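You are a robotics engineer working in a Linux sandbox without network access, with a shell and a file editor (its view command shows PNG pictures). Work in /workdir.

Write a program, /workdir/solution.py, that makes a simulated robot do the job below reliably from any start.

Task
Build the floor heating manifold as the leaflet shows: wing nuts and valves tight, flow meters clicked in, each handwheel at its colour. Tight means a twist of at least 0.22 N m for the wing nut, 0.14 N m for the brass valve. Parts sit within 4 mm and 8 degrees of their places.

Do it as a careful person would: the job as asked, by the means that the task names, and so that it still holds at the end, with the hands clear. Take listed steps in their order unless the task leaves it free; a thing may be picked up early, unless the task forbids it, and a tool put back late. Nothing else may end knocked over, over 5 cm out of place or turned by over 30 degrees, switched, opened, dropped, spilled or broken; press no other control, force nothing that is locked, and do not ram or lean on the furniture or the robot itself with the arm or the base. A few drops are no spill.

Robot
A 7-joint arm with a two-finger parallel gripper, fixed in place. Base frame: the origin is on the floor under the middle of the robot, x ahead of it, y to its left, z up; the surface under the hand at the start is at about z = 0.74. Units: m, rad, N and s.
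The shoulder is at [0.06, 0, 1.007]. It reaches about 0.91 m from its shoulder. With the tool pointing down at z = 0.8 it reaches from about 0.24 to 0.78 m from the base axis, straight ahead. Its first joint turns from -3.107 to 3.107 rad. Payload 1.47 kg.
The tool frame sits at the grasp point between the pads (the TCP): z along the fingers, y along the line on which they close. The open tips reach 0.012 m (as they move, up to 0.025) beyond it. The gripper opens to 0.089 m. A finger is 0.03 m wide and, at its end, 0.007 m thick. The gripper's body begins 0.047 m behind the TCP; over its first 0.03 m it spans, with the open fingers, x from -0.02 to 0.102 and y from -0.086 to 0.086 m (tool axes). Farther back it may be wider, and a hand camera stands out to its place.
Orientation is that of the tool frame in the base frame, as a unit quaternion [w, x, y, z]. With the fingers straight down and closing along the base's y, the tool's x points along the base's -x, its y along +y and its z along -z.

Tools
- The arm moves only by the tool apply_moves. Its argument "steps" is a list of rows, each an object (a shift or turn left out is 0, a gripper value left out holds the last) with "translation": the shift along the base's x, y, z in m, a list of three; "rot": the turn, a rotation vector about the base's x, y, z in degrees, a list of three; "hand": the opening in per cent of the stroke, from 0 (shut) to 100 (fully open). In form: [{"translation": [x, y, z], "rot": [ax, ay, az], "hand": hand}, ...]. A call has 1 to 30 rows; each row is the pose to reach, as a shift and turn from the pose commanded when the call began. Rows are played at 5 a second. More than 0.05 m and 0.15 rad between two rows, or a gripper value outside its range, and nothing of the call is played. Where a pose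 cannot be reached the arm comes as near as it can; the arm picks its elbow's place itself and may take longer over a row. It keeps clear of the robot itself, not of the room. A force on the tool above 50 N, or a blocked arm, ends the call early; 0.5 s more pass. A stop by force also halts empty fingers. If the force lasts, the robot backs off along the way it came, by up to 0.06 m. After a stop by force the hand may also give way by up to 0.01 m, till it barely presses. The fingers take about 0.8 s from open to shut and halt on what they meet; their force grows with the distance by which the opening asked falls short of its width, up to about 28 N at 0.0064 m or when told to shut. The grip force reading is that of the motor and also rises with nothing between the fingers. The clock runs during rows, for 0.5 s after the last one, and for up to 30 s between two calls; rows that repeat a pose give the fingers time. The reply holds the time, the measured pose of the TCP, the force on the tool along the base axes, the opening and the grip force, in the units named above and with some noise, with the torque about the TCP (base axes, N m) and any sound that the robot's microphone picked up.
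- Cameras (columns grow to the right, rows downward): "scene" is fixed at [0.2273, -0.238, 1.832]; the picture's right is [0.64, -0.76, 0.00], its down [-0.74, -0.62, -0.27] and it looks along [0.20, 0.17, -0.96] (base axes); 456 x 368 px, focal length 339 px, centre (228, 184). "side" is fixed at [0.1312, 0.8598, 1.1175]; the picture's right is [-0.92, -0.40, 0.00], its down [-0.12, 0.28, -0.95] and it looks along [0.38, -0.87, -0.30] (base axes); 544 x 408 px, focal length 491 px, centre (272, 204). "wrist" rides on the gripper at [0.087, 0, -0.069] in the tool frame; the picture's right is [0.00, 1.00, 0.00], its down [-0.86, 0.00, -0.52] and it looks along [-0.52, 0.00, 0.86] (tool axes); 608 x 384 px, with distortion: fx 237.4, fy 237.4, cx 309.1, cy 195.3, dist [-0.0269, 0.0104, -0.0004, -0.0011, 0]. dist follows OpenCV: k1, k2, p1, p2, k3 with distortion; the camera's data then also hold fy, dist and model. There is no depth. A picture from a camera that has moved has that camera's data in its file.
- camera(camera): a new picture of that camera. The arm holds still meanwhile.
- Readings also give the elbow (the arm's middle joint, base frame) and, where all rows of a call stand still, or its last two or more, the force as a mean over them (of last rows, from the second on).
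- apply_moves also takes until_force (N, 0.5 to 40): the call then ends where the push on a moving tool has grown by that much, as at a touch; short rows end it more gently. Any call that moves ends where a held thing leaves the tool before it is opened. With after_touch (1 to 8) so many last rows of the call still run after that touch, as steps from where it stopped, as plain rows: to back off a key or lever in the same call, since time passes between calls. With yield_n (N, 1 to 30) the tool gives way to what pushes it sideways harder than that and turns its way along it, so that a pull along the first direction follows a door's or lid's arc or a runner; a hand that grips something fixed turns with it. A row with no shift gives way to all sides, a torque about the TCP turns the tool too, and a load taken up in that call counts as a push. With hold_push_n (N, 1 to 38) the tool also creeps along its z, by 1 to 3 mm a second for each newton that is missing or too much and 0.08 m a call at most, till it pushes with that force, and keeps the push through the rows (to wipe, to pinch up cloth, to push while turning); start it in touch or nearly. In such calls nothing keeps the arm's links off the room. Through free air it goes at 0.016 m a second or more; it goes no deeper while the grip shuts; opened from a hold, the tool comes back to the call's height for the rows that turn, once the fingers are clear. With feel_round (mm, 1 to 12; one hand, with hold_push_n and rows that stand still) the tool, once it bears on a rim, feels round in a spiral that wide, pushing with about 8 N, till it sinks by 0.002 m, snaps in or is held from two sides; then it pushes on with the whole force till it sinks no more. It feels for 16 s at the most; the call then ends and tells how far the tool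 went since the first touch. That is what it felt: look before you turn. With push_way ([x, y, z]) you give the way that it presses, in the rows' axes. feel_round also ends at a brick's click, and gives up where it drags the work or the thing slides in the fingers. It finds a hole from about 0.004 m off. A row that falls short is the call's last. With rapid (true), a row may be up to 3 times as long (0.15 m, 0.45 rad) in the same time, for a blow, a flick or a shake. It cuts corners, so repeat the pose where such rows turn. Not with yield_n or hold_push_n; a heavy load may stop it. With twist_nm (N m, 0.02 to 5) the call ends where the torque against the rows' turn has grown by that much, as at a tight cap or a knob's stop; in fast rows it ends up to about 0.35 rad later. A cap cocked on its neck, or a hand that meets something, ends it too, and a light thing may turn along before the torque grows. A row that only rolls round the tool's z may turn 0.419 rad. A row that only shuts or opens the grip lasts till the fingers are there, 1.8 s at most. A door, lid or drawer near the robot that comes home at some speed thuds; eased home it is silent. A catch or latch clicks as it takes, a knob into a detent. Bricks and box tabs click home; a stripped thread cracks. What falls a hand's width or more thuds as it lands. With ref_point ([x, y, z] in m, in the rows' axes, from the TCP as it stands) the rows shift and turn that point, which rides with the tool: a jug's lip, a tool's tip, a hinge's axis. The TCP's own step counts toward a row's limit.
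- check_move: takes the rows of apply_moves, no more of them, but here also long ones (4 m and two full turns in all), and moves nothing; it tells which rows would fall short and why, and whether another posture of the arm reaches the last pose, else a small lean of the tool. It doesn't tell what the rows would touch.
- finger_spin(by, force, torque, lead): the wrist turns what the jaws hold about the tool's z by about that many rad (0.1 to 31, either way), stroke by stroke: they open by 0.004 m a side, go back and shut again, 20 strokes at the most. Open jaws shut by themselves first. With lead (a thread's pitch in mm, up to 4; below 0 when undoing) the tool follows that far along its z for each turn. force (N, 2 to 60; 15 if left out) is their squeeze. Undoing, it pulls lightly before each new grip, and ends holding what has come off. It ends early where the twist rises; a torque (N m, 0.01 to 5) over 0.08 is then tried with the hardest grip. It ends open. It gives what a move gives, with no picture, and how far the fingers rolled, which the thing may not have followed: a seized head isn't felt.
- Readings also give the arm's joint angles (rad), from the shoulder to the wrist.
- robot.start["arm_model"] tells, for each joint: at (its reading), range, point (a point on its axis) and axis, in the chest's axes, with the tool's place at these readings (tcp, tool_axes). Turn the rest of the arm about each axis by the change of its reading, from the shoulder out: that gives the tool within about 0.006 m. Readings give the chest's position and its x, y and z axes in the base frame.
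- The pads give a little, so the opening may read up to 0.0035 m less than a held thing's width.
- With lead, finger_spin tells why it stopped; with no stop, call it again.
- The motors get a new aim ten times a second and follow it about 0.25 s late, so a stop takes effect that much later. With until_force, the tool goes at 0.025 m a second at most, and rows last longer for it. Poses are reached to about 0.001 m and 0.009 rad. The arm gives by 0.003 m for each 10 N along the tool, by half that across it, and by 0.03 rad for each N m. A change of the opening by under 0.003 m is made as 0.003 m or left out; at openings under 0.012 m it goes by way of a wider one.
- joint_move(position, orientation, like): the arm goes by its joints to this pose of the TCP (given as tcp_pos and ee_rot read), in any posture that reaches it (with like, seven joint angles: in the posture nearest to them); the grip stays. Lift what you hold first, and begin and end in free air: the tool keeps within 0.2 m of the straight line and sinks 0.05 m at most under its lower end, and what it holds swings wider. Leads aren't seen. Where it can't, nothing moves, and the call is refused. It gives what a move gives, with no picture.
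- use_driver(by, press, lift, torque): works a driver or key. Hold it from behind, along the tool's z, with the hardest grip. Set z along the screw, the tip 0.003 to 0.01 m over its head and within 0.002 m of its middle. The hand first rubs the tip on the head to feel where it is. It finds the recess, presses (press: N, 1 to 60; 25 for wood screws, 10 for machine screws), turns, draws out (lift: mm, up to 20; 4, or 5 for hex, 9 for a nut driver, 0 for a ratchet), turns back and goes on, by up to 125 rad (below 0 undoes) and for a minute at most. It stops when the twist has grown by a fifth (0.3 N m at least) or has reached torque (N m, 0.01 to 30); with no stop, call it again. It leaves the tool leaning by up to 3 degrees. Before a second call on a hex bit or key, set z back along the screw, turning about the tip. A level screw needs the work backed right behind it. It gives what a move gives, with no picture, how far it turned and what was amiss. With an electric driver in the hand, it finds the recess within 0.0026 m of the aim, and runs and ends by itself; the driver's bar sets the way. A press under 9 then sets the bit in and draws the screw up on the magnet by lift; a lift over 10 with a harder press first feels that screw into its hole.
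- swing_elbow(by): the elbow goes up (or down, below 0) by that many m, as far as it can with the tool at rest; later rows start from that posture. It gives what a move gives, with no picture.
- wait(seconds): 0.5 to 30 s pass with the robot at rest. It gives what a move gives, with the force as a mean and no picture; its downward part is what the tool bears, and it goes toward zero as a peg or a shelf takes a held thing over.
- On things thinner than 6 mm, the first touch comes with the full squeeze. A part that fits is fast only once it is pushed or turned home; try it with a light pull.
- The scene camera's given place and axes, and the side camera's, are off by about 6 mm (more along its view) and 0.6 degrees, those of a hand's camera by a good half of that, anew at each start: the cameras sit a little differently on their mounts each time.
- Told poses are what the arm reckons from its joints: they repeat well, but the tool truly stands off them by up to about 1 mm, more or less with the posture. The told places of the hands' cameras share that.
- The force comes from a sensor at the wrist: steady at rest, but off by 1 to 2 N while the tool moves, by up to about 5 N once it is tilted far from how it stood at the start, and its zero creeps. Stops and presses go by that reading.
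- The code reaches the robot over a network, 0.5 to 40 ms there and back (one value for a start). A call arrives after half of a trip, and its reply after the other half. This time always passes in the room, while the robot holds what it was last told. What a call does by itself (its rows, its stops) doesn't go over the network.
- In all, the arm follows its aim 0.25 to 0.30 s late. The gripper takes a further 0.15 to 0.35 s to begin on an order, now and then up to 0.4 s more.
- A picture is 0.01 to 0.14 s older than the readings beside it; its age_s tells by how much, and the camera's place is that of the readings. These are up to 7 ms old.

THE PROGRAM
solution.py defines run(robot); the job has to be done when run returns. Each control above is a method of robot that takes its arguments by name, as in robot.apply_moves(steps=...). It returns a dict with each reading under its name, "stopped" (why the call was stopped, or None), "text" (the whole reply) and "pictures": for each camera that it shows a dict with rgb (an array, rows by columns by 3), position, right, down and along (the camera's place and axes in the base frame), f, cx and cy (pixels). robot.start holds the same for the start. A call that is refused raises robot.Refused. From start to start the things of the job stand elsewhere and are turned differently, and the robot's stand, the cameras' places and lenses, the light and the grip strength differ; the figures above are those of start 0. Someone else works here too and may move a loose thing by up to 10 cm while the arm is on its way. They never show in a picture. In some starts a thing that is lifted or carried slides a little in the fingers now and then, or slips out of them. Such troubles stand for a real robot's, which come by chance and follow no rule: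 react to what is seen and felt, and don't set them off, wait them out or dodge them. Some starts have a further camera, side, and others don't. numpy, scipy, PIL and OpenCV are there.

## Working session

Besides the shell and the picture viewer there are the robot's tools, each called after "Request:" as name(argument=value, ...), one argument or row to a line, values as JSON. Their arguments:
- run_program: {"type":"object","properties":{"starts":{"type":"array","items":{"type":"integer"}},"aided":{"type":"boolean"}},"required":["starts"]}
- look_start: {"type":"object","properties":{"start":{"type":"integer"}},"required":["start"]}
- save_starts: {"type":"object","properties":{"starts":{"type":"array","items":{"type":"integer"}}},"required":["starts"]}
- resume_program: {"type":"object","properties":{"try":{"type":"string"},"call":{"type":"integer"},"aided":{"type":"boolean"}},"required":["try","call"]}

Start 0 reads:
t: 0.0
tcp_pos: [0.4607, 0.223, 1.0876]
ee_rot: [0.0, -0.001, 1.0, -0.001]
contact_force: [0.0, 0.0, 0.0]
wrist_torque: [0.0, 0.0, 0.0]
opening: 0.0888
grasp_force: 0.0
joint angles: [0.499, -0.065, 0.009, 1.768, -0.002, 1.44, -2.635]
elbow: [0.0889, 0.016, 1.3028]
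chest position: [0.0001, -0.0001, 1.0071]
chest axes: [[1.0, 0.0004, 0.0], [-0.0004, 1.0, 0.0], [0.0, 0.0, 1.0]]
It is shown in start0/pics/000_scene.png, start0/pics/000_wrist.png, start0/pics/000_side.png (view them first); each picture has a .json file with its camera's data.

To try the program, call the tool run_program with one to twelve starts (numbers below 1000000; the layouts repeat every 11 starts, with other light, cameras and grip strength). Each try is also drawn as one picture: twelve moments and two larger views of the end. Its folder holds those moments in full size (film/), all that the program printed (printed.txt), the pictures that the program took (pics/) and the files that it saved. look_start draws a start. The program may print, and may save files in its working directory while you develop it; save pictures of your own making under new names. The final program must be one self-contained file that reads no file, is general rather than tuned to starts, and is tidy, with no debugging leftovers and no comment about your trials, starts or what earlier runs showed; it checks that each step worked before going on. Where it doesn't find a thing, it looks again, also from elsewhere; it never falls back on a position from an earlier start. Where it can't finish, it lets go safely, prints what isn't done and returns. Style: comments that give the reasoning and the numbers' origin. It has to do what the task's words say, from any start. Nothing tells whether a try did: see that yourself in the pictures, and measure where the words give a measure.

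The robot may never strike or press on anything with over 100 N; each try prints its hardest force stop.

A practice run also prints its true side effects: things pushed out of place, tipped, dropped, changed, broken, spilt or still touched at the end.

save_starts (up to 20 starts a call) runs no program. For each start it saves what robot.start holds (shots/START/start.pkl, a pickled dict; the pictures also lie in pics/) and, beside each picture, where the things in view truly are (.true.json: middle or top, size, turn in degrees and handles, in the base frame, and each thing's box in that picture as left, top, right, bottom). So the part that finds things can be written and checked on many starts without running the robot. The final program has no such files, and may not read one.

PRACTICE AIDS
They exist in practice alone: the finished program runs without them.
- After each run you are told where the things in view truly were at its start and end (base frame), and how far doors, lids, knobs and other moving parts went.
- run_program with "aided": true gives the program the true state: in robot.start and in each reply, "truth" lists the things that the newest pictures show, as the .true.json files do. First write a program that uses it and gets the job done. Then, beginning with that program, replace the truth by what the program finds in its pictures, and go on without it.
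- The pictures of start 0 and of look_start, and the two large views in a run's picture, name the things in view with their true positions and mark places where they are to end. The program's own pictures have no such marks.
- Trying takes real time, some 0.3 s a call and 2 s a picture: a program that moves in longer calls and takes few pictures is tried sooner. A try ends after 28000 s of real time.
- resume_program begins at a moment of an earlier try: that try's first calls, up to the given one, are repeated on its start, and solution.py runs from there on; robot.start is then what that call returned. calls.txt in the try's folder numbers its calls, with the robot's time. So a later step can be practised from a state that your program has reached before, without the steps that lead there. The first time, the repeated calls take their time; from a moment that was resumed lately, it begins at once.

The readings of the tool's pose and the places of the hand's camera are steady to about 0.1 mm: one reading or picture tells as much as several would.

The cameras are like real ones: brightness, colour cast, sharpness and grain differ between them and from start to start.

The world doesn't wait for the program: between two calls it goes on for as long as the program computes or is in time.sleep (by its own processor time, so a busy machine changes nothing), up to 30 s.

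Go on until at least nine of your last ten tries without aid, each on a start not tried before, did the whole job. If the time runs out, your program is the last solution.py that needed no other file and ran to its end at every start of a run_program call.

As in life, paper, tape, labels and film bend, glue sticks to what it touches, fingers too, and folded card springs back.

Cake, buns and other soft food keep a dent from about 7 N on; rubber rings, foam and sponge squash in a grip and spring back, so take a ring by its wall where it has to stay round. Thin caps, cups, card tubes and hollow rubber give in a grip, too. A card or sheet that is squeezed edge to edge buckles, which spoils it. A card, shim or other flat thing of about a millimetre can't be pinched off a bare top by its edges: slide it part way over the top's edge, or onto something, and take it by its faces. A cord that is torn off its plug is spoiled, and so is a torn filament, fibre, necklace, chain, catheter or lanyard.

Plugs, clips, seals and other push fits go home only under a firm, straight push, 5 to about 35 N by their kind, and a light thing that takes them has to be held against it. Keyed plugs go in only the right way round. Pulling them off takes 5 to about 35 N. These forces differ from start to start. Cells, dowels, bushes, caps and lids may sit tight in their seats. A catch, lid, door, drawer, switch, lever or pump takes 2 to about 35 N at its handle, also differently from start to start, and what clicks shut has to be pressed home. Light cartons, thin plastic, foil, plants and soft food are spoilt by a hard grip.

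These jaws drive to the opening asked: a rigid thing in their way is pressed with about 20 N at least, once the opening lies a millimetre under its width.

```bash
cd /workdir; ls -laR . | head -50; for f in start0/pics/*.json; do echo $f; cat $f; echo; done; nproc; free -g; python3 -c "import cv2, scipy, numpy; print(cv2.__version__, scipy.__version__, numpy.__version__)"
```

```text
.:
total 16
drwxr-xr-x  4 agent agent 4096 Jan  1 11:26 .
drwxr-xr-x 22 root  root  4096 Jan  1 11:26 ..
drwxr-xr-x  2 agent agent 4096 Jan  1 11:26 pics
drwxr-xr-x  3 agent agent 4096 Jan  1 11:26 start0

./pics:
total 8
drwxr-xr-x 2 agent agent 4096 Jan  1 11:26 .
drwxr-xr-x 4 agent agent 4096 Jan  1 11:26 ..

./start0:
total 12
drwxr-xr-x 3 agent agent 4096 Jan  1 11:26 .
drwxr-xr-x 4 agent agent 4096 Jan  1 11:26 ..
drwxr-xr-x 2 agent agent 4096 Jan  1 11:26 pics

./start0/pics:
total 1040
drwxr-xr-x 2 agent agent   4096 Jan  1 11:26 .
drwxr-xr-x 3 agent agent   4096 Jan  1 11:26 ..
-rw-r--r-- 1 agent agent    196 Jan  1  1970 000_scene.json
-rw-r--r-- 1 agent agent 309288 Jan  1  1970 000_scene.png
-rw-r--r-- 1 agent agent    199 Jan  1  1970 000_side.json
-rw-r--r-- 1 agent agent 374888 Jan  1  1970 000_side.png
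-rw-r--r-- 1 agent agent    277 Jan  1  1970 000_wrist.json
-rw-r--r-- 1 agent agent 354667 Jan  1  1970 000_wrist.png
start0/pics/000_scene.json
{"position": [0.2273, -0.238, 1.832], "right": [0.6447, -0.7644, 0.0], "down": [-0.7367, -0.6214, -0.2669], "along": [0.204, 0.1721, -0.9637], "f": 339.0, "cx": 228.0, "cy": 184.0, "age_s": 0.116}
start0/pics/000_side.json
{"position": [0.1312, 0.8598, 1.1175], "right": [-0.9172, -0.3985, 0.0], "down": [-0.1205, 0.2774, -0.9532], "along": [0.3798, -0.8742, -0.3024], "f": 490.9, "cx": 272.0, "cy": 204.0, "age_s": 0.112}
start0/pics/000_wrist.json
{"position": [0.3748, 0.2233, 1.1571], "right": [-0.0039, 1.0, -0.0028], "down": [0.8564, 0.0048, 0.5163], "along": [0.5163, -0.0003, -0.8564], "f": 237.4, "cx": 309.1, "cy": 195.3, "fy": 237.4, "dist": [-0.0269, 0.0104, -0.0004, -0.0011, 0], "model": "radial", "age_s": 0.038}
2
               total        used        free      shared  buff/cache   available
Mem:               3           0           3           0           0           3
Swap:              0           0           0
4.12.0 1.16.1 2.3.5
```

View /workdir/start0/pics/000_scene.png

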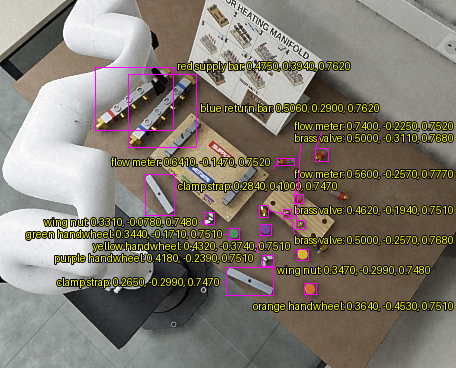

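View /workdir/start0/pics/000_wrist.png

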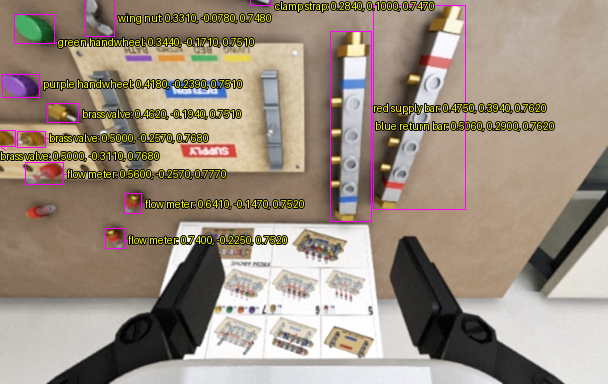

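View /workdir/start0/pics/000_side.png

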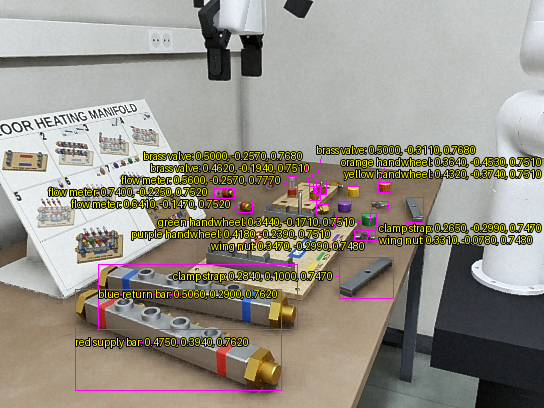

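Request:
save_starts(
  starts=[0,1,2,3,4,5,6,7,8,9,10],
)

```text
shots/0: start.pkl, pics/000_scene.true.json, pics/000_wrist.true.json, pics/000_side.true.json
shots/1: start.pkl, pics/000_scene.true.json, pics/000_wrist.true.json, pics/000_side.true.json
shots/2: start.pkl, pics/000_scene.true.json, pics/000_wrist.true.json, pics/000_side.true.json
shots/3: start.pkl, pics/000_scene.true.json, pics/000_wrist.true.json, pics/000_side.true.json
shots/4: start.pkl, pics/000_scene.true.json, pics/000_wrist.true.json, pics/000_side.true.json
shots/5: start.pkl, pics/000_scene.true.json, pics/000_wrist.true.json, pics/000_side.true.json
shots/6: start.pkl, pics/000_scene.true.json, pics/000_wrist.true.json, pics/000_side.true.json
shots/7: start.pkl, pics/000_scene.true.json, pics/000_wrist.true.json, pics/000_side.true.json
shots/8: start.pkl, pics/000_scene.true.json, pics/000_wrist.true.json, pics/000_side.true.json
shots/9: start.pkl, pics/000_scene.true.json, pics/000_wrist.true.json, pics/000_side.true.json
shots/10: start.pkl, pics/000_scene.true.json, pics/000_wrist.true.json, pics/000_side.true.json
```

```bash
cd /workdir; ls shots/0 shots/0/pics; cat shots/0/pics/000_scene.true.json; echo; python3 -c "
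import pickle
d=pickle.load(open('shots/0/start.pkl','rb'))
for k,v in d.items():
    if k=='pictures':
        for c,p in v.items():
            print(c,{a:(b.shape if hasattr(b,'shape') else b) for a,b in p.items()})
    else: print(k,v)
"
```

```text
shots/0:
pics
start.pkl

shots/0/pics:
000_scene.json
000_scene.png
000_scene.true.json
000_side.json
000_side.png
000_side.true.json
000_wrist.json
000_wrist.png
000_wrist.true.json
{"time_s": 0.0, "things": [{"name": "blue return bar", "centre": [0.506, 0.29, 0.762], "size": [0.32, 0.056, 0.045], "yaw": 3.0, "tilt": 0, "foot_top_z": [0.74, 0.785], "box": [128, 74, 196, 147]}, {"name": "red supply bar", "centre": [0.475, 0.394, 0.762], "size": [0.32, 0.056, 0.045], "yaw": -7.0, "tilt": 0, "foot_top_z": [0.74, 0.785], "box": [95, 67, 173, 130]}, {"name": "clamp strap", "centre": [0.284, 0.1, 0.747], "size": [0.022, 0.148, 0.014], "yaw": -15.0, "tilt": 0, "foot_top_z": [0.74, 0.754], "box": [145, 174, 174, 215]}, {"name": "clamp strap", "centre": [0.265, -0.299, 0.747], "size": [0.022, 0.148, 0.014], "yaw": -165.0, "tilt": 0, "foot_top_z": [0.74, 0.754], "box": [226, 267, 273, 295]}, {"name": "yellow handwheel", "centre": [0.432, -0.374, 0.751], "size": [0.03, 0.03, 0.022], "yaw": -159.0, "tilt": 0, "foot_top_z": [0.74, 0.762], "box": [297, 249, 308, 260]}, {"name": "green handwheel", "centre": [0.344, -0.171, 0.751], "size": [0.03, 0.03, 0.022], "yaw": -70.0, "tilt": 0, "foot_top_z": [0.74, 0.762], "box": [229, 228, 239, 239]}, {"name": "orange handwheel", "centre": [0.364, -0.453, 0.751], "size": [0.03, 0.03, 0.022], "yaw": -133.0, "tilt": 0, "foot_top_z": [0.74, 0.762], "box": [304, 283, 316, 294]}, {"name": "purple handwheel", "centre": [0.418, -0.239, 0.751], "size": [0.03, 0.03, 0.022], "yaw": 17.0, "tilt": 0, "foot_top_z":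 [0.74, 0.762], "box": [260, 224, 271, 235]}, {"name": "wing nut", "centre": [0.331, -0.078, 0.748], "size": [0.042, 0.016, 0.021], "yaw": -165.0, "tilt": 90, "foot_top_z": [0.74, 0.756], "box": [204, 212, 214, 224]}, {"name": "wing nut", "centre": [0.347, -0.299, 0.748], "size": [0.042, 0.016, 0.021], "yaw": -7.0, "tilt": 90, "foot_top_z": [0.74, 0.756], "box": [262, 255, 273, 266]}, {"name": "brass valve", "centre": [0.462, -0.194, 0.751], "size": [0.027, 0.023, 0.038], "yaw": 147.0, "tilt": 90, "foot_top_z": [0.74, 0.763], "box": [259, 205, 268, 217]}, {"name": "flow meter", "centre": [0.641, -0.147, 0.752], "size": [0.025, 0.025, 0.057], "yaw": -41.0, "tilt": 99, "foot_top_z": [0.735, 0.769], "box": [277, 158, 294, 165]}, {"name": "brass valve", "centre": [0.5, -0.257, 0.768], "size": [0.027, 0.023, 0.038], "yaw": -90.0, "tilt": 0, "foot_top_z": [0.749, 0.787], "box": [283, 209, 291, 218]}, {"name": "flow meter", "centre": [0.56, -0.257, 0.777], "size": [0.025, 0.025, 0.057], "yaw": -90.0, "tilt": 0, "foot_top_z": [0.749, 0.806], "box": [294, 194, 303, 203]}, {"name": "brass valve", "centre": [0.5, -0.311, 0.768], "size": [0.027, 0.023, 0.038], "yaw": -90.0, "tilt": 0, "foot_top_z": [0.749, 0.787], "box": [296, 220, 305, 229]}, {"name": "flow meter", "centre": [0.74, -0.225, 0.752], "size": [0.025, 0.025, 0.057], "yaw": -7.0, "tilt": 99, "foot_top_z": [0.735, 0.769], "box": [315, 148, 328, 161]}]}
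stopped None
text t: 0.0
tcp_pos: [0.4607, 0.223, 1.0876]
ee_rot: [0.0, -0.001, 1.0, -0.001]
contact_force: [0.0, 0.0, 0.0]
wrist_torque: [0.0, 0.0, 0.0]
opening: 0.0888
grasp_force: 0.0
joint angles: [0.499, -0.065, 0.009, 1.768, -0.002, 1.44, -2.635]
elbow: [0.0889, 0.016, 1.3028]
chest position: [0.0001, -0.0001, 1.0071]
chest axes: [[1.0, 0.0004, 0.0], [-0.0004, 1.0, 0.0], [0.0, 0.0, 1.0]]
t 0.0
tcp_pos [0.4607, 0.223, 1.0876]
ee_rot [0.0, -0.001, 1.0, -0.001]
contact_force [0.0, 0.0, 0.0]
wrist_torque [0.0, 0.0, 0.0]
opening 0.0888
grasp_force 0.0
joint angles [0.499, -0.065, 0.009, 1.768, -0.002, 1.44, -2.635]
elbow [0.0889, 0.016, 1.3028]
chest position [0.0001, -0.0001, 1.0071]
chest axes [[1.0, 0.0004, 0.0], [-0.0004, 1.0, 0.0], [0.0, 0.0, 1.0]]
scene {'position': (3,), 'right': (3,), 'down': (3,), 'along': (3,), 'f': 339.0, 'cx': 228.0, 'cy': 184.0, 'age_s': 0.116, 'rgb': (368, 456, 3)}
wrist {'position': (3,), 'right': (3,), 'down': (3,), 'along': (3,), 'f': 237.4, 'cx': 309.1, 'cy': 195.3, 'fy': 237.4, 'dist': (5,), 'model': 'radial', 'age_s': 0.038, 'rgb': (384, 608, 3)}
side {'position': (3,), 'right': (3,), 'down': (3,), 'along': (3,), 'f': 490.9, 'cx': 272.0, 'cy': 204.0, 'age_s': 0.112, 'rgb': (408, 544, 3)}
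arm_model {'at': [0.49934, -0.0651, 0.0082, 1.76802, -0.00087, 1.44042, -2.63615], 'range': [[-3.05433, 3.05433], [-2.02458, 2.05949], [-3.05433, 3.05433], [-0.05236, 3.15905], [-3.05433, 3.05433], [-1.65806, 3.10669], [-3.05433, 3.05433]], 'point': [[0.06, 0.0, 0.0], [0.06, 0.0, 0.0], [0.0432, -0.0091, 0.2924], [0.089, 0.0163, 0.2958], [0.3947, 0.1863, 0.3276], [0.3947, 0.1863, 0.3276], [0.461, 0.223, 0.2304]], 'axis': [[0.0, 0.0, 1.0], [-0.4788, 0.8779, 0.0], [-0.0572, -0.0312, 0.9979], [-0.486, 0.874, -0.0005], [0.8664, 0.4817, -0.1316], [-0.4861, 0.8739, -0.0015], [-0.0007, -0.0021, -1.0]], 'slides': [False, False, False, False, False, False, False], 'tcp': [0.4609, 0.2227, 0.0806], 'tool_axes': [[-1.0, -0.0022, 0.0007], [-0.0022, 1.0, -0.0021], [-0.0007, -0.0021, -1.0]]}
```

```bash
cd /workdir; python3 -c "
import json,glob,cv2,numpy as np,pickle
for s in range(11):
    T={}
    for f in sorted(glob.glob(f'shots/{s}/pics/*.true.json')):
        for t in json.load(open(f))['things']:
            T[(t['name'],tuple(t['centre']))]=t
    d=pickle.load(open(f'shots/{s}/start.pkl','rb'))
    print('== start',s,d['tcp_pos'],d['ee_rot'],list(d['pictures']),d['chest position'])
    for k,t in sorted(T.items()): print('  ',t['name'],t['centre'],t['size'],t['yaw'],t['tilt'])
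ims=[cv2.imread(f'shots/{s}/pics/000_scene.png') for s in range(11)]
print([i.shape for i in ims])
"
```

```text
== start 0 [0.4607, 0.223, 1.0876] [0.0, -0.001, 1.0, -0.001] ['scene', 'wrist', 'side'] [0.0001, -0.0001, 1.0071]
   blue return bar [0.506, 0.29, 0.762] [0.32, 0.056, 0.045] 3.0 0
   brass valve [0.462, -0.194, 0.751] [0.027, 0.023, 0.038] 147.0 90
   brass valve [0.5, -0.311, 0.768] [0.027, 0.023, 0.038] -90.0 0
   brass valve [0.5, -0.257, 0.768] [0.027, 0.023, 0.038] -90.0 0
   clamp strap [0.265, -0.299, 0.747] [0.022, 0.148, 0.014] -165.0 0
   clamp strap [0.284, 0.1, 0.747] [0.022, 0.148, 0.014] -15.0 0
   flow meter [0.56, -0.257, 0.777] [0.025, 0.025, 0.057] -90.0 0
   flow meter [0.641, -0.147, 0.752] [0.025, 0.025, 0.057] -41.0 99
   flow meter [0.74, -0.225, 0.752] [0.025, 0.025, 0.057] -7.0 99
   green handwheel [0.344, -0.171, 0.751] [0.03, 0.03, 0.022] -70.0 0
   orange handwheel [0.364, -0.453, 0.751] [0.03, 0.03, 0.022] -133.0 0
   purple handwheel [0.418, -0.239, 0.751] [0.03, 0.03, 0.022] 17.0 0
   red supply bar [0.475, 0.394, 0.762] [0.32, 0.056, 0.045] -7.0 0
   wing nut [0.331, -0.078, 0.748] [0.042, 0.016, 0.021] -165.0 90
   wing nut [0.347, -0.299, 0.748] [0.042, 0.016, 0.021] -7.0 90
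   yellow handwheel [0.432, -0.374, 0.751] [0.03, 0.03, 0.022] -159.0 0
== start 1 [0.2139, 0.3624, 1.05] [0.0, 0.0, 1.0, 0.0] ['scene', 'wrist', 'side'] [0.0, -0.0, 1.007]
   blue return bar [0.17, 0.593, 0.762] [0.32, 0.056, 0.045] 51.0 0
   brass valve [0.42, 0.275, 0.751] [0.027, 0.023, 0.038] 103.0 90
   brass valve [0.532, 0.245, 0.768] [0.027, 0.023, 0.038] -45.0 0
   brass valve [0.571, 0.207, 0.768] [0.027, 0.023, 0.038] -45.0 0
   clamp strap [0.125, 0.365, 0.747] [0.022, 0.148, 0.014] 82.0 0
   clamp strap [0.287, 0.224, 0.747] [0.022, 0.148, 0.014] 27.0 0
   flow meter [0.499, 0.472, 0.752] [0.025, 0.025, 0.057] 4.0 99
   flow meter [0.613, 0.25, 0.777] [0.025, 0.025, 0.057] -45.0 0
   flow meter [0.663, 0.317, 0.752] [0.025, 0.025, 0.057] -12.0 99
   green handwheel [0.374, 0.234, 0.751] [0.03, 0.03, 0.022] -154.0 0
   orange handwheel [0.556, 0.116, 0.751] [0.03, 0.03, 0.022] 76.0 0
   purple handwheel [0.409, 0.147, 0.751] [0.03, 0.03, 0.022] -20.0 0
   red supply bar [0.031, 0.766, 0.762] [0.32, 0.056, 0.045] -143.0 0
   wing nut [0.357, 0.098, 0.748] [0.042, 0.016, 0.021] -109.0 90
   wing nut [0.398, 0.056, 0.748] [0.042, 0.016, 0.021] 141.0 90
   yellow handwheel [0.447, 0.09, 0.751] [0.03, 0.03, 0.022] 125.0 0
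== start 2 [0.373, 0.2742, 1.0946] [0.0, 0.0, 1.0, 0.0] ['scene', 'wrist', 'side'] [0.0003, 0.0001, 1.0069]
   blue return bar [0.212, 0.673, 0.762] [0.32, 0.056, 0.045] 45.0 0
   brass valve [0.471, 0.266, 0.754] [0.027, 0.023, 0.038] 93.0 79
   brass valve [0.602, 0.173, 0.751] [0.027, 0.023, 0.038] 28.0 90
   brass valve [0.603, 0.245, 0.768] [0.027, 0.023, 0.038] -45.0 0
   clamp strap [0.173, 0.357, 0.747] [0.022, 0.148, 0.014] 48.0 0
   clamp strap [0.331, 0.252, 0.747] [0.022, 0.148, 0.014] -154.0 0
   flow meter [0.544, 0.491, 0.752] [0.025, 0.025, 0.057] 106.0 99
   flow meter [0.658, 0.343, 0.752] [0.025, 0.025, 0.057] -46.0 99
   flow meter [0.711, 0.272, 0.759] [0.025, 0.025, 0.057] 44.0 67
   green handwheel [0.474, 0.232, 0.751] [0.03, 0.03, 0.022] -43.0 0
   orange handwheel [0.665, 0.063, 0.751] [0.03, 0.03, 0.022] 60.0 0
   purple handwheel [0.46, 0.112, 0.751] [0.03, 0.03, 0.022] 22.0 0
   red supply bar [0.044, 0.735, 0.762] [0.32, 0.056, 0.045] 36.0 0
   wing nut [0.437, 0.177, 0.748] [0.042, 0.016, 0.021] -156.0 90
   wing nut [0.518, 0.057, 0.748] [0.042, 0.016, 0.021] 55.0 90
   yellow handwheel [0.573, 0.092, 0.751] [0.03, 0.03, 0.022] -65.0 0
== start 3 [0.4773, -0.1203, 1.1006] [0.0, 0.0, 1.0, 0.0] ['scene', 'wrist', 'side'] [-0.0, 0.0, 1.007]
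   blue return bar [0.176, 0.527, 0.762] [0.32, 0.056, 0.045] 35.0 0
   brass valve [0.545, 0.171, 0.751] [0.027, 0.023, 0.038] -142.0 90
   brass valve [0.603, 0.175, 0.768] [0.027, 0.023, 0.038] -45.0 0
   brass valve [0.641, 0.136, 0.768] [0.027, 0.023, 0.038] -45.0 0
   clamp strap [0.191, 0.331, 0.747] [0.022, 0.148, 0.014] 58.0 0
   clamp strap [0.308, 0.187, 0.747] [0.022, 0.148, 0.014] 75.0 0
   flow meter [0.583, 0.283, 0.752] [0.025, 0.025, 0.057] 162.0 99
   flow meter [0.684, 0.179, 0.777] [0.025, 0.025, 0.057] -45.0 0
   flow meter [0.742, 0.275, 0.752] [0.025, 0.025, 0.057] 150.0 99
   green handwheel [0.48, 0.132, 0.751] [0.03, 0.03, 0.022] -33.0 0
   orange handwheel [0.715, -0.011, 0.751] [0.03, 0.03, 0.022] 133.0 0
   purple handwheel [0.529, 0.054, 0.751] [0.03, 0.03, 0.022] 16.0 0
   red supply bar [0.157, 0.682, 0.762] [0.32, 0.056, 0.045] 42.0 0
   wing nut [0.422, 0.086, 0.748] [0.042, 0.016, 0.021] 147.0 90
   wing nut [0.484, -0.003, 0.748] [0.042, 0.016, 0.021] -179.0 90
   yellow handwheel [0.618, 0.046, 0.751] [0.03, 0.03, 0.022] -69.0 0
== start 4 [0.3674, 0.388, 1.1047] [0.001, 0.001, 1.0, 0.0] ['scene', 'wrist', 'side'] [-0.0002, 0.0001, 1.007]
   blue return bar [0.261, 0.505, 0.762] [0.32, 0.056, 0.045] 38.0 0
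   brass valve [0.573, 0.154, 0.751] [0.027, 0.023, 0.038] 47.0 90
   brass valve [0.636, 0.09, 0.751] [0.027, 0.023, 0.038] -154.0 90
   brass valve [0.664, 0.048, 0.751] [0.027, 0.023, 0.038] 2.0 90
   clamp strap [0.186, 0.295, 0.747] [0.022, 0.148, 0.014] 53.0 0
   clamp strap [0.321, 0.159, 0.747] [0.022, 0.148, 0.014] -118.0 0
   flow meter [0.619, 0.361, 0.752] [0.025, 0.025, 0.057] 153.0 99
   flow meter [0.681, 0.182, 0.777] [0.025, 0.025, 0.057] -45.0 0
   flow meter [0.719, 0.144, 0.777] [0.025, 0.025, 0.057] -45.0 0
   green handwheel [0.493, 0.14, 0.751] [0.03, 0.03, 0.022] 89.0 0
   orange handwheel [0.58, -0.072, 0.751] [0.03, 0.03, 0.022] 15.0 0
   purple handwheel [0.532, 0.078, 0.751] [0.03, 0.03, 0.022] -47.0 0
   red supply bar [0.185, 0.618, 0.762] [0.32, 0.056, 0.045] -125.0 0
   wing nut [0.485, 0.036, 0.748] [0.042, 0.016, 0.021] 59.0 90
   wing nut [0.529, -0.035, 0.748] [0.042, 0.016, 0.021] 76.0 90
   yellow handwheel [0.55, 0.024, 0.751] [0.03, 0.03, 0.022] -50.0 0
== start 5 [0.4002, 0.2317, 1.0756] [0.0, 0.0, 1.0, 0.0] ['scene', 'wrist', 'side'] [0.0001, 0.0001, 1.0069]
   blue return bar [0.285, 0.652, 0.762] [0.32, 0.056, 0.045] 44.0 0
   brass valve [0.606, 0.237, 0.751] [0.027, 0.023, 0.038] 44.0 90
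   brass valve [0.674, 0.245, 0.768] [0.027, 0.023, 0.038] -45.0 0
   brass valve [0.698, 0.137, 0.751] [0.027, 0.023, 0.038] 51.0 90
   clamp strap [0.221, 0.485, 0.747] [0.022, 0.148, 0.014] -42.0 0
   clamp strap [0.436, 0.224, 0.747] [0.022, 0.148, 0.014] 39.0 0
   flow meter [0.667, 0.364, 0.752] [0.025, 0.025, 0.057] -175.0 99
   flow meter [0.716, 0.288, 0.777] [0.025, 0.025, 0.057] -45.0 0
   flow meter [0.754, 0.25, 0.777] [0.025, 0.025, 0.057] -45.0 0
   green handwheel [0.572, 0.191, 0.751] [0.03, 0.03, 0.022] 149.0 0
   orange handwheel [0.66, -0.01, 0.751] [0.03, 0.03, 0.022] 15.0 0
   purple handwheel [0.627, 0.16, 0.751] [0.03, 0.03, 0.022] -150.0 0
   red supply bar [0.275, 0.801, 0.762] [0.32, 0.056, 0.045] -126.0 0
   wing nut [0.536, 0.049, 0.748] [0.042, 0.016, 0.021] 88.0 90
   wing nut [0.538, 0.138, 0.748] [0.042, 0.016, 0.021] 34.0 90
   yellow handwheel [0.586, 0.118, 0.751] [0.03, 0.03, 0.022] -39.0 0
== start 6 [0.402, 0.1116, 1.0451] [0.001, 0.0, 1.0, 0.0] ['scene', 'wrist', 'side'] [-0.0, 0.0, 1.007]
   blue return bar [0.229, 0.619, 0.762] [0.32, 0.056, 0.045] 44.0 0
   brass valve [0.497, 0.194, 0.751] [0.027, 0.023, 0.038] 135.0 90
   brass valve [0.602, 0.106, 0.751] [0.027, 0.023, 0.038] 171.0 90
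   brass valve [0.603, 0.175, 0.768] [0.027, 0.023, 0.038] -45.0 0
   clamp strap [0.163, 0.371, 0.747] [0.022, 0.148, 0.014] -157.0 0
   clamp strap [0.338, 0.21, 0.747] [0.022, 0.148, 0.014] -143.0 0
   flow meter [0.555, 0.417, 0.752] [0.025, 0.025, 0.057] -113.0 99
   flow meter [0.646, 0.217, 0.777] [0.025, 0.025, 0.057] -45.0 0
   flow meter [0.646, 0.301, 0.752] [0.025, 0.025, 0.057] -124.0 99
   green handwheel [0.438, 0.141, 0.751] [0.03, 0.03, 0.022] -75.0 0
   orange handwheel [0.558, 0.068, 0.751] [0.03, 0.03, 0.022] -142.0 0
   purple handwheel [0.532, 0.156, 0.751] [0.03, 0.03, 0.022] -59.0 0
   red supply bar [0.083, 0.652, 0.762] [0.32, 0.056, 0.045] 44.0 0
   wing nut [0.333, 0.108, 0.748] [0.042, 0.016, 0.021] -170.0 90
   wing nut [0.464, 0.065, 0.748] [0.042, 0.016, 0.021] 91.0 90
   yellow handwheel [0.516, -0.012, 0.751] [0.03, 0.03, 0.022] 92.0 0
== start 7 [0.3694, 0.2788, 1.1128] [0.0, 0.0, 1.0, 0.0] ['scene', 'wrist', 'side'] [-0.0001, 0.0, 1.007]
   blue return bar [0.135, 0.572, 0.762] [0.32, 0.056, 0.045] 45.0 0
   brass valve [0.474, 0.265, 0.752] [0.027, 0.023, 0.038] -45.0 90
   brass valve [0.568, 0.21, 0.768] [0.027, 0.023, 0.038] -45.0 0
   brass valve [0.606, 0.172, 0.768] [0.027, 0.023, 0.038] -45.0 0
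   clamp strap [0.114, 0.342, 0.747] [0.022, 0.148, 0.014] -144.0 0
   clamp strap [0.328, 0.218, 0.747] [0.022, 0.148, 0.014] -129.0 0
   flow meter [0.614, 0.36, 0.752] [0.025, 0.025, 0.057] -122.0 99
   flow meter [0.693, 0.272, 0.752] [0.025, 0.025, 0.057] -63.0 99
   flow meter [0.7, 0.356, 0.752] [0.025, 0.025, 0.057] -127.0 99
   green handwheel [0.441, 0.219, 0.751] [0.03, 0.03, 0.022] -6.0 0
   orange handwheel [0.564, -0.038, 0.751] [0.03, 0.03, 0.022] -5.0 0
   purple handwheel [0.425, 0.145, 0.751] [0.03, 0.03, 0.022] 88.0 0
   red supply bar [0.056, 0.636, 0.762] [0.32, 0.056, 0.045] -133.0 0
   wing nut [0.413, 0.061, 0.748] [0.042, 0.016, 0.021] -145.0 90
   wing nut [0.517, 0.001, 0.748] [0.042, 0.016, 0.021] -130.0 90
   yellow handwheel [0.511, 0.065, 0.751] [0.03, 0.03, 0.022] -164.0 0
== start 8 [0.2734, 0.3269, 1.0867] [0.0, 0.0, 1.0, 0.0] ['scene', 'wrist', 'side'] [-0.0002, 0.0, 1.0071]
   blue return bar [0.167, 0.536, 0.762] [0.32, 0.056, 0.045] 56.0 0
   brass valve [0.492, 0.223, 0.751] [0.027, 0.023, 0.038] 144.0 90
   brass valve [0.543, 0.165, 0.751] [0.027, 0.023, 0.038] 23.0 90
   brass valve [0.606, 0.172, 0.768] [0.027, 0.023, 0.038] -45.0 0
   clamp strap [0.182, 0.328, 0.747] [0.022, 0.148, 0.014] -110.0 0
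   clamp strap [0.302, 0.2, 0.747] [0.022, 0.148, 0.014] -121.0 0
   flow meter [0.61, 0.252, 0.777] [0.025, 0.025, 0.057] -45.0 0
   flow meter [0.61, 0.312, 0.758] [0.025, 0.025, 0.057] 35.0 72
   flow meter [0.693, 0.286, 0.752] [0.025, 0.025, 0.057] -96.0 99
   green handwheel [0.445, 0.169, 0.751] [0.03, 0.03, 0.022] -51.0 0
   orange handwheel [0.611, -0.011, 0.751] [0.03, 0.03, 0.022] -11.0 0
   purple handwheel [0.51, 0.083, 0.751] [0.03, 0.03, 0.022] 18.0 0
   red supply bar [0.125, 0.723, 0.762] [0.32, 0.056, 0.045] 54.0 0
   wing nut [0.402, 0.134, 0.748] [0.042, 0.016, 0.021] 109.0 90
   wing nut [0.44, 0.041, 0.748] [0.042, 0.016, 0.021] -90.0 90
   yellow handwheel [0.607, 0.09, 0.751] [0.03, 0.03, 0.022] 66.0 0
== start 9 [0.3776, 0.2098, 1.0963] [0.0, 0.001, 1.0, 0.0] ['scene', 'wrist', 'side'] [0.0001, -0.0002, 1.0069]
   blue return bar [0.097, 0.666, 0.762] [0.32, 0.056, 0.045] 41.0 0
   brass valve [0.467, 0.31, 0.751] [0.027, 0.023, 0.038] -31.0 90
   brass valve [0.513, 0.264, 0.751] [0.027, 0.023, 0.038] 45.0 90
   brass valve [0.532, 0.316, 0.768] [0.027, 0.023, 0.038] -45.0 0
   clamp strap [0.124, 0.441, 0.747] [0.022, 0.148, 0.014] 52.0 0
   clamp strap [0.268, 0.3, 0.747] [0.022, 0.148, 0.014] 37.0 0
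   flow meter [0.496, 0.551, 0.752] [0.025, 0.025, 0.057] 175.0 99
   flow meter [0.613, 0.32, 0.777] [0.025, 0.025, 0.057] -45.0 0
   flow meter [0.632, 0.421, 0.752] [0.025, 0.025, 0.057] -150.0 99
   green handwheel [0.403, 0.322, 0.751] [0.03, 0.03, 0.022] -157.0 0
   orange handwheel [0.575, 0.162, 0.751] [0.03, 0.03, 0.022] 102.0 0
   purple handwheel [0.385, 0.258, 0.751] [0.03, 0.03, 0.022] -54.0 0
   red supply bar [0.058, 0.809, 0.762] [0.32, 0.056, 0.045] -119.0 0
   wing nut [0.348, 0.204, 0.748] [0.042, 0.016, 0.021] -11.0 90
   wing nut [0.403, 0.175, 0.748] [0.042, 0.016, 0.021] -151.0 90
   yellow handwheel [0.48, 0.179, 0.751] [0.03, 0.03, 0.022] -67.0 0
== start 10 [0.2243, 0.4411, 1.0213] [0.0, 0.0, 1.0, 0.0] ['scene', 'wrist', 'side'] [0.0, -0.0, 1.007]
   blue return bar [0.17, 0.548, 0.762] [0.32, 0.056, 0.045] -143.0 0
   brass valve [0.525, 0.245, 0.768] [0.027, 0.023, 0.038] -43.0 0
   brass valve [0.564, 0.208, 0.768] [0.027, 0.023, 0.038] -43.0 0
   brass valve [0.603, 0.171, 0.768] [0.027, 0.023, 0.038] -43.0 0
   clamp strap [0.169, 0.343, 0.747] [0.022, 0.148, 0.014] -153.0 0
   clamp strap [0.303, 0.174, 0.747] [0.022, 0.148, 0.014] 15.0 0
   flow meter [0.561, 0.403, 0.752] [0.025, 0.025, 0.057] -88.0 99
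   flow meter [0.655, 0.265, 0.752] [0.025, 0.025, 0.057] 7.0 98
   flow meter [0.762, 0.253, 0.752] [0.025, 0.025, 0.057] 109.0 99
   green handwheel [0.434, 0.221, 0.751] [0.03, 0.03, 0.022] -141.0 0
   orange handwheel [0.591, -0.045, 0.751] [0.03, 0.03, 0.022] -119.0 0
   purple handwheel [0.516, 0.158, 0.751] [0.03, 0.03, 0.022] -35.0 0
   red supply bar [0.061, 0.702, 0.762] [0.32, 0.056, 0.045] 22.0 0
   wing nut [0.406, 0.081, 0.748] [0.042, 0.016, 0.021] -27.0 90
   wing nut [0.474, 0.109, 0.748] [0.042, 0.016, 0.021] -38.0 90
   yellow handwheel [0.498, 0.046, 0.751] [0.03, 0.03, 0.022] -119.0 0
[(368, 456, 3), (368, 456, 3), (368, 456, 3), (368, 456, 3), (368, 456, 3), (368, 456, 3), (368, 456, 3), (368, 456, 3), (368, 456, 3), (368, 456, 3), (368, 456, 3)]
```

```bash
cd /workdir; mkdir -p v; python3 -c "
import cv2,numpy as np
for cam in ['scene','wrist','side']:
    ims=[cv2.imread(f'shots/{s}/pics/000_{cam}.png') for s in range(11)]
    ims.append(ims[0]*0)
    rows=[np.hstack(ims[i:i+3]) for i in range(0,12,3)]
    cv2.imwrite(f'v/all_{cam}.png',np.vstack(rows))
"; for s in 0 1 2 3 4 5; do cat shots/$s/pics/000_scene.json; echo; cat shots/$s/pics/000_wrist.json; echo; cat shots/$s/pics/000_side.json; echo; done
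```

```text
{"position": [0.2273, -0.238, 1.832], "right": [0.6447, -0.7644, 0.0], "down": [-0.7367, -0.6214, -0.2669], "along": [0.204, 0.1721, -0.9637], "f": 339.0, "cx": 228.0, "cy": 184.0, "age_s": 0.116}
{"position": [0.3748, 0.2233, 1.1571], "right": [-0.0039, 1.0, -0.0028], "down": [0.8564, 0.0048, 0.5163], "along": [0.5163, -0.0003, -0.8564], "f": 237.4, "cx": 309.1, "cy": 195.3, "fy": 237.4, "dist": [-0.0269, 0.0104, -0.0004, -0.0011, 0], "model": "radial", "age_s": 0.038}
{"position": [0.1312, 0.8598, 1.1175], "right": [-0.9172, -0.3985, 0.0], "down": [-0.1205, 0.2774, -0.9532], "along": [0.3798, -0.8742, -0.3024], "f": 490.9, "cx": 272.0, "cy": 204.0, "age_s": 0.112}
{"position": [0.2985, -0.0103, 1.8373], "right": [0.9906, -0.137, 0.0], "down": [-0.1308, -0.9458, -0.2972], "along": [0.0407, 0.2944, -0.9548], "f": 335.3, "cx": 228.0, "cy": 184.0, "age_s": 0.079}
{"position": [0.1267, 0.362, 1.1197], "right": [0.0003, 1.0, 0.0], "down": [0.8557, -0.0002, 0.5175], "along": [0.5175, -0.0, -0.8557], "f": 237.4, "cx": 309.1, "cy": 195.3, "fy": 237.4, "dist": [-0.0269, 0.0104, -0.0004, -0.0011, 0], "model": "radial", "age_s": 0.043}
{"position": [-0.7042, 0.3724, 1.2239], "right": [0.1018, -0.9948, 0.0], "down": [-0.3472, -0.0355, -0.9371], "along": [0.9322, 0.0954, -0.349], "f": 560.5, "cx": 272.0, "cy": 204.0, "age_s": 0.115}
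{"position": [0.3161, 0.0307, 1.8555], "right": [0.9901, -0.1402, 0.0], "down": [-0.1345, -0.9503, -0.2806], "along": [0.0393, 0.2778, -0.9598], "f": 374.4, "cx": 228.0, "cy": 184.0, "age_s": 0.032}
{"position": [0.2867, 0.2754, 1.1641], "right": [-0.0004, 1.0, -0.0021], "down": [0.8566, 0.0013, 0.5159], "along": [0.5159, -0.0016, -0.8566], "f": 237.4, "cx": 309.1, "cy": 195.3, "fy": 237.4, "dist": [-0.0269, 0.0104, -0.0004, -0.0011, 0], "model": "radial", "age_s": 0.016}
{"position": [-0.8595, 0.9204, 1.2596], "right": [-0.3939, -0.9192, 0.0], "down": [-0.2903, 0.1244, -0.9488], "along": [0.8721, -0.3737, -0.3158], "f": 560.5, "cx": 272.0, "cy": 204.0, "age_s": 0.04}
{"position": [0.2227, 0.0229, 1.8561], "right": [0.8974, -0.4412, 0.0], "down": [-0.4213, -0.857, -0.2968], "along": [0.1309, 0.2664, -0.9549], "f": 424.7, "cx": 228.0, "cy": 184.0, "age_s": 0.089}
{"position": [0.3913, -0.1196, 1.17], "right": [-0.0001, 1.0, -0.0017], "down": [0.8551, 0.001, 0.5185], "along": [0.5185, -0.0015, -0.8551], "f": 237.4, "cx": 309.1, "cy": 195.3, "fy": 237.4, "dist": [-0.0269, 0.0104, -0.0004, -0.0011, 0], "model": "radial", "age_s": 0.042}
{"position": [-0.3431, 0.8267, 1.2959], "right": [-0.5106, -0.8598, 0.0], "down": [-0.4305, 0.2556, -0.8656], "along": [0.7443, -0.442, -0.5007], "f": 433.9, "cx": 272.0, "cy": 204.0, "age_s": 0.073}
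{"position": [0.2842, 0.0184, 1.8497], "right": [0.8878, -0.4602, 0.0], "down": [-0.4518, -0.8717, -0.1899], "along": [0.0874, 0.1686, -0.9818], "f": 383.5, "cx": 228.0, "cy": 184.0, "age_s": 0.087}
{"position": [0.2812, 0.3887, 1.174], "right": [0.0008, 1.0, 0.0001], "down": [0.8556, -0.0008, 0.5177], "along": [0.5177, -0.0003, -0.8556], "f": 237.4, "cx": 309.1, "cy": 195.3, "fy": 237.4, "dist": [-0.0269, 0.0104, -0.0004, -0.0011, 0], "model": "radial", "age_s": 0.029}
{"position": [-0.8604, 0.5844, 1.1568], "right": [-0.1775, -0.9841, 0.0], "down": [-0.2146, 0.0387, -0.9759], "along": [0.9604, -0.1732, -0.2181], "f": 560.5, "cx": 272.0, "cy": 204.0, "age_s": 0.065}
{"position": [0.3375, 0.1157, 1.859], "right": [0.9282, -0.372, 0.0], "down": [-0.3624, -0.9044, -0.2251], "along": [0.0837, 0.209, -0.9743], "f": 374.1, "cx": 228.0, "cy": 184.0, "age_s": 0.109}
{"position": [0.3128, 0.2315, 1.1451], "right": [-0.0003, 1.0, -0.0003], "down": [0.8557, 0.0004, 0.5176], "along": [0.5176, -0.0001, -0.8557], "f": 237.4, "cx": 309.1, "cy": 195.3, "fy": 237.4, "dist": [-0.0269, 0.0104, -0.0004, -0.0011, 0], "model": "radial", "age_s": 0.109}
{"position": [-0.4232, 0.6771, 1.27], "right": [-0.2777, -0.9607, 0.0], "down": [-0.424, 0.1226, -0.8973], "along": [0.862, -0.2492, -0.4414], "f": 454.7, "cx": 272.0, "cy": 204.0, "age_s": 0.113}
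```

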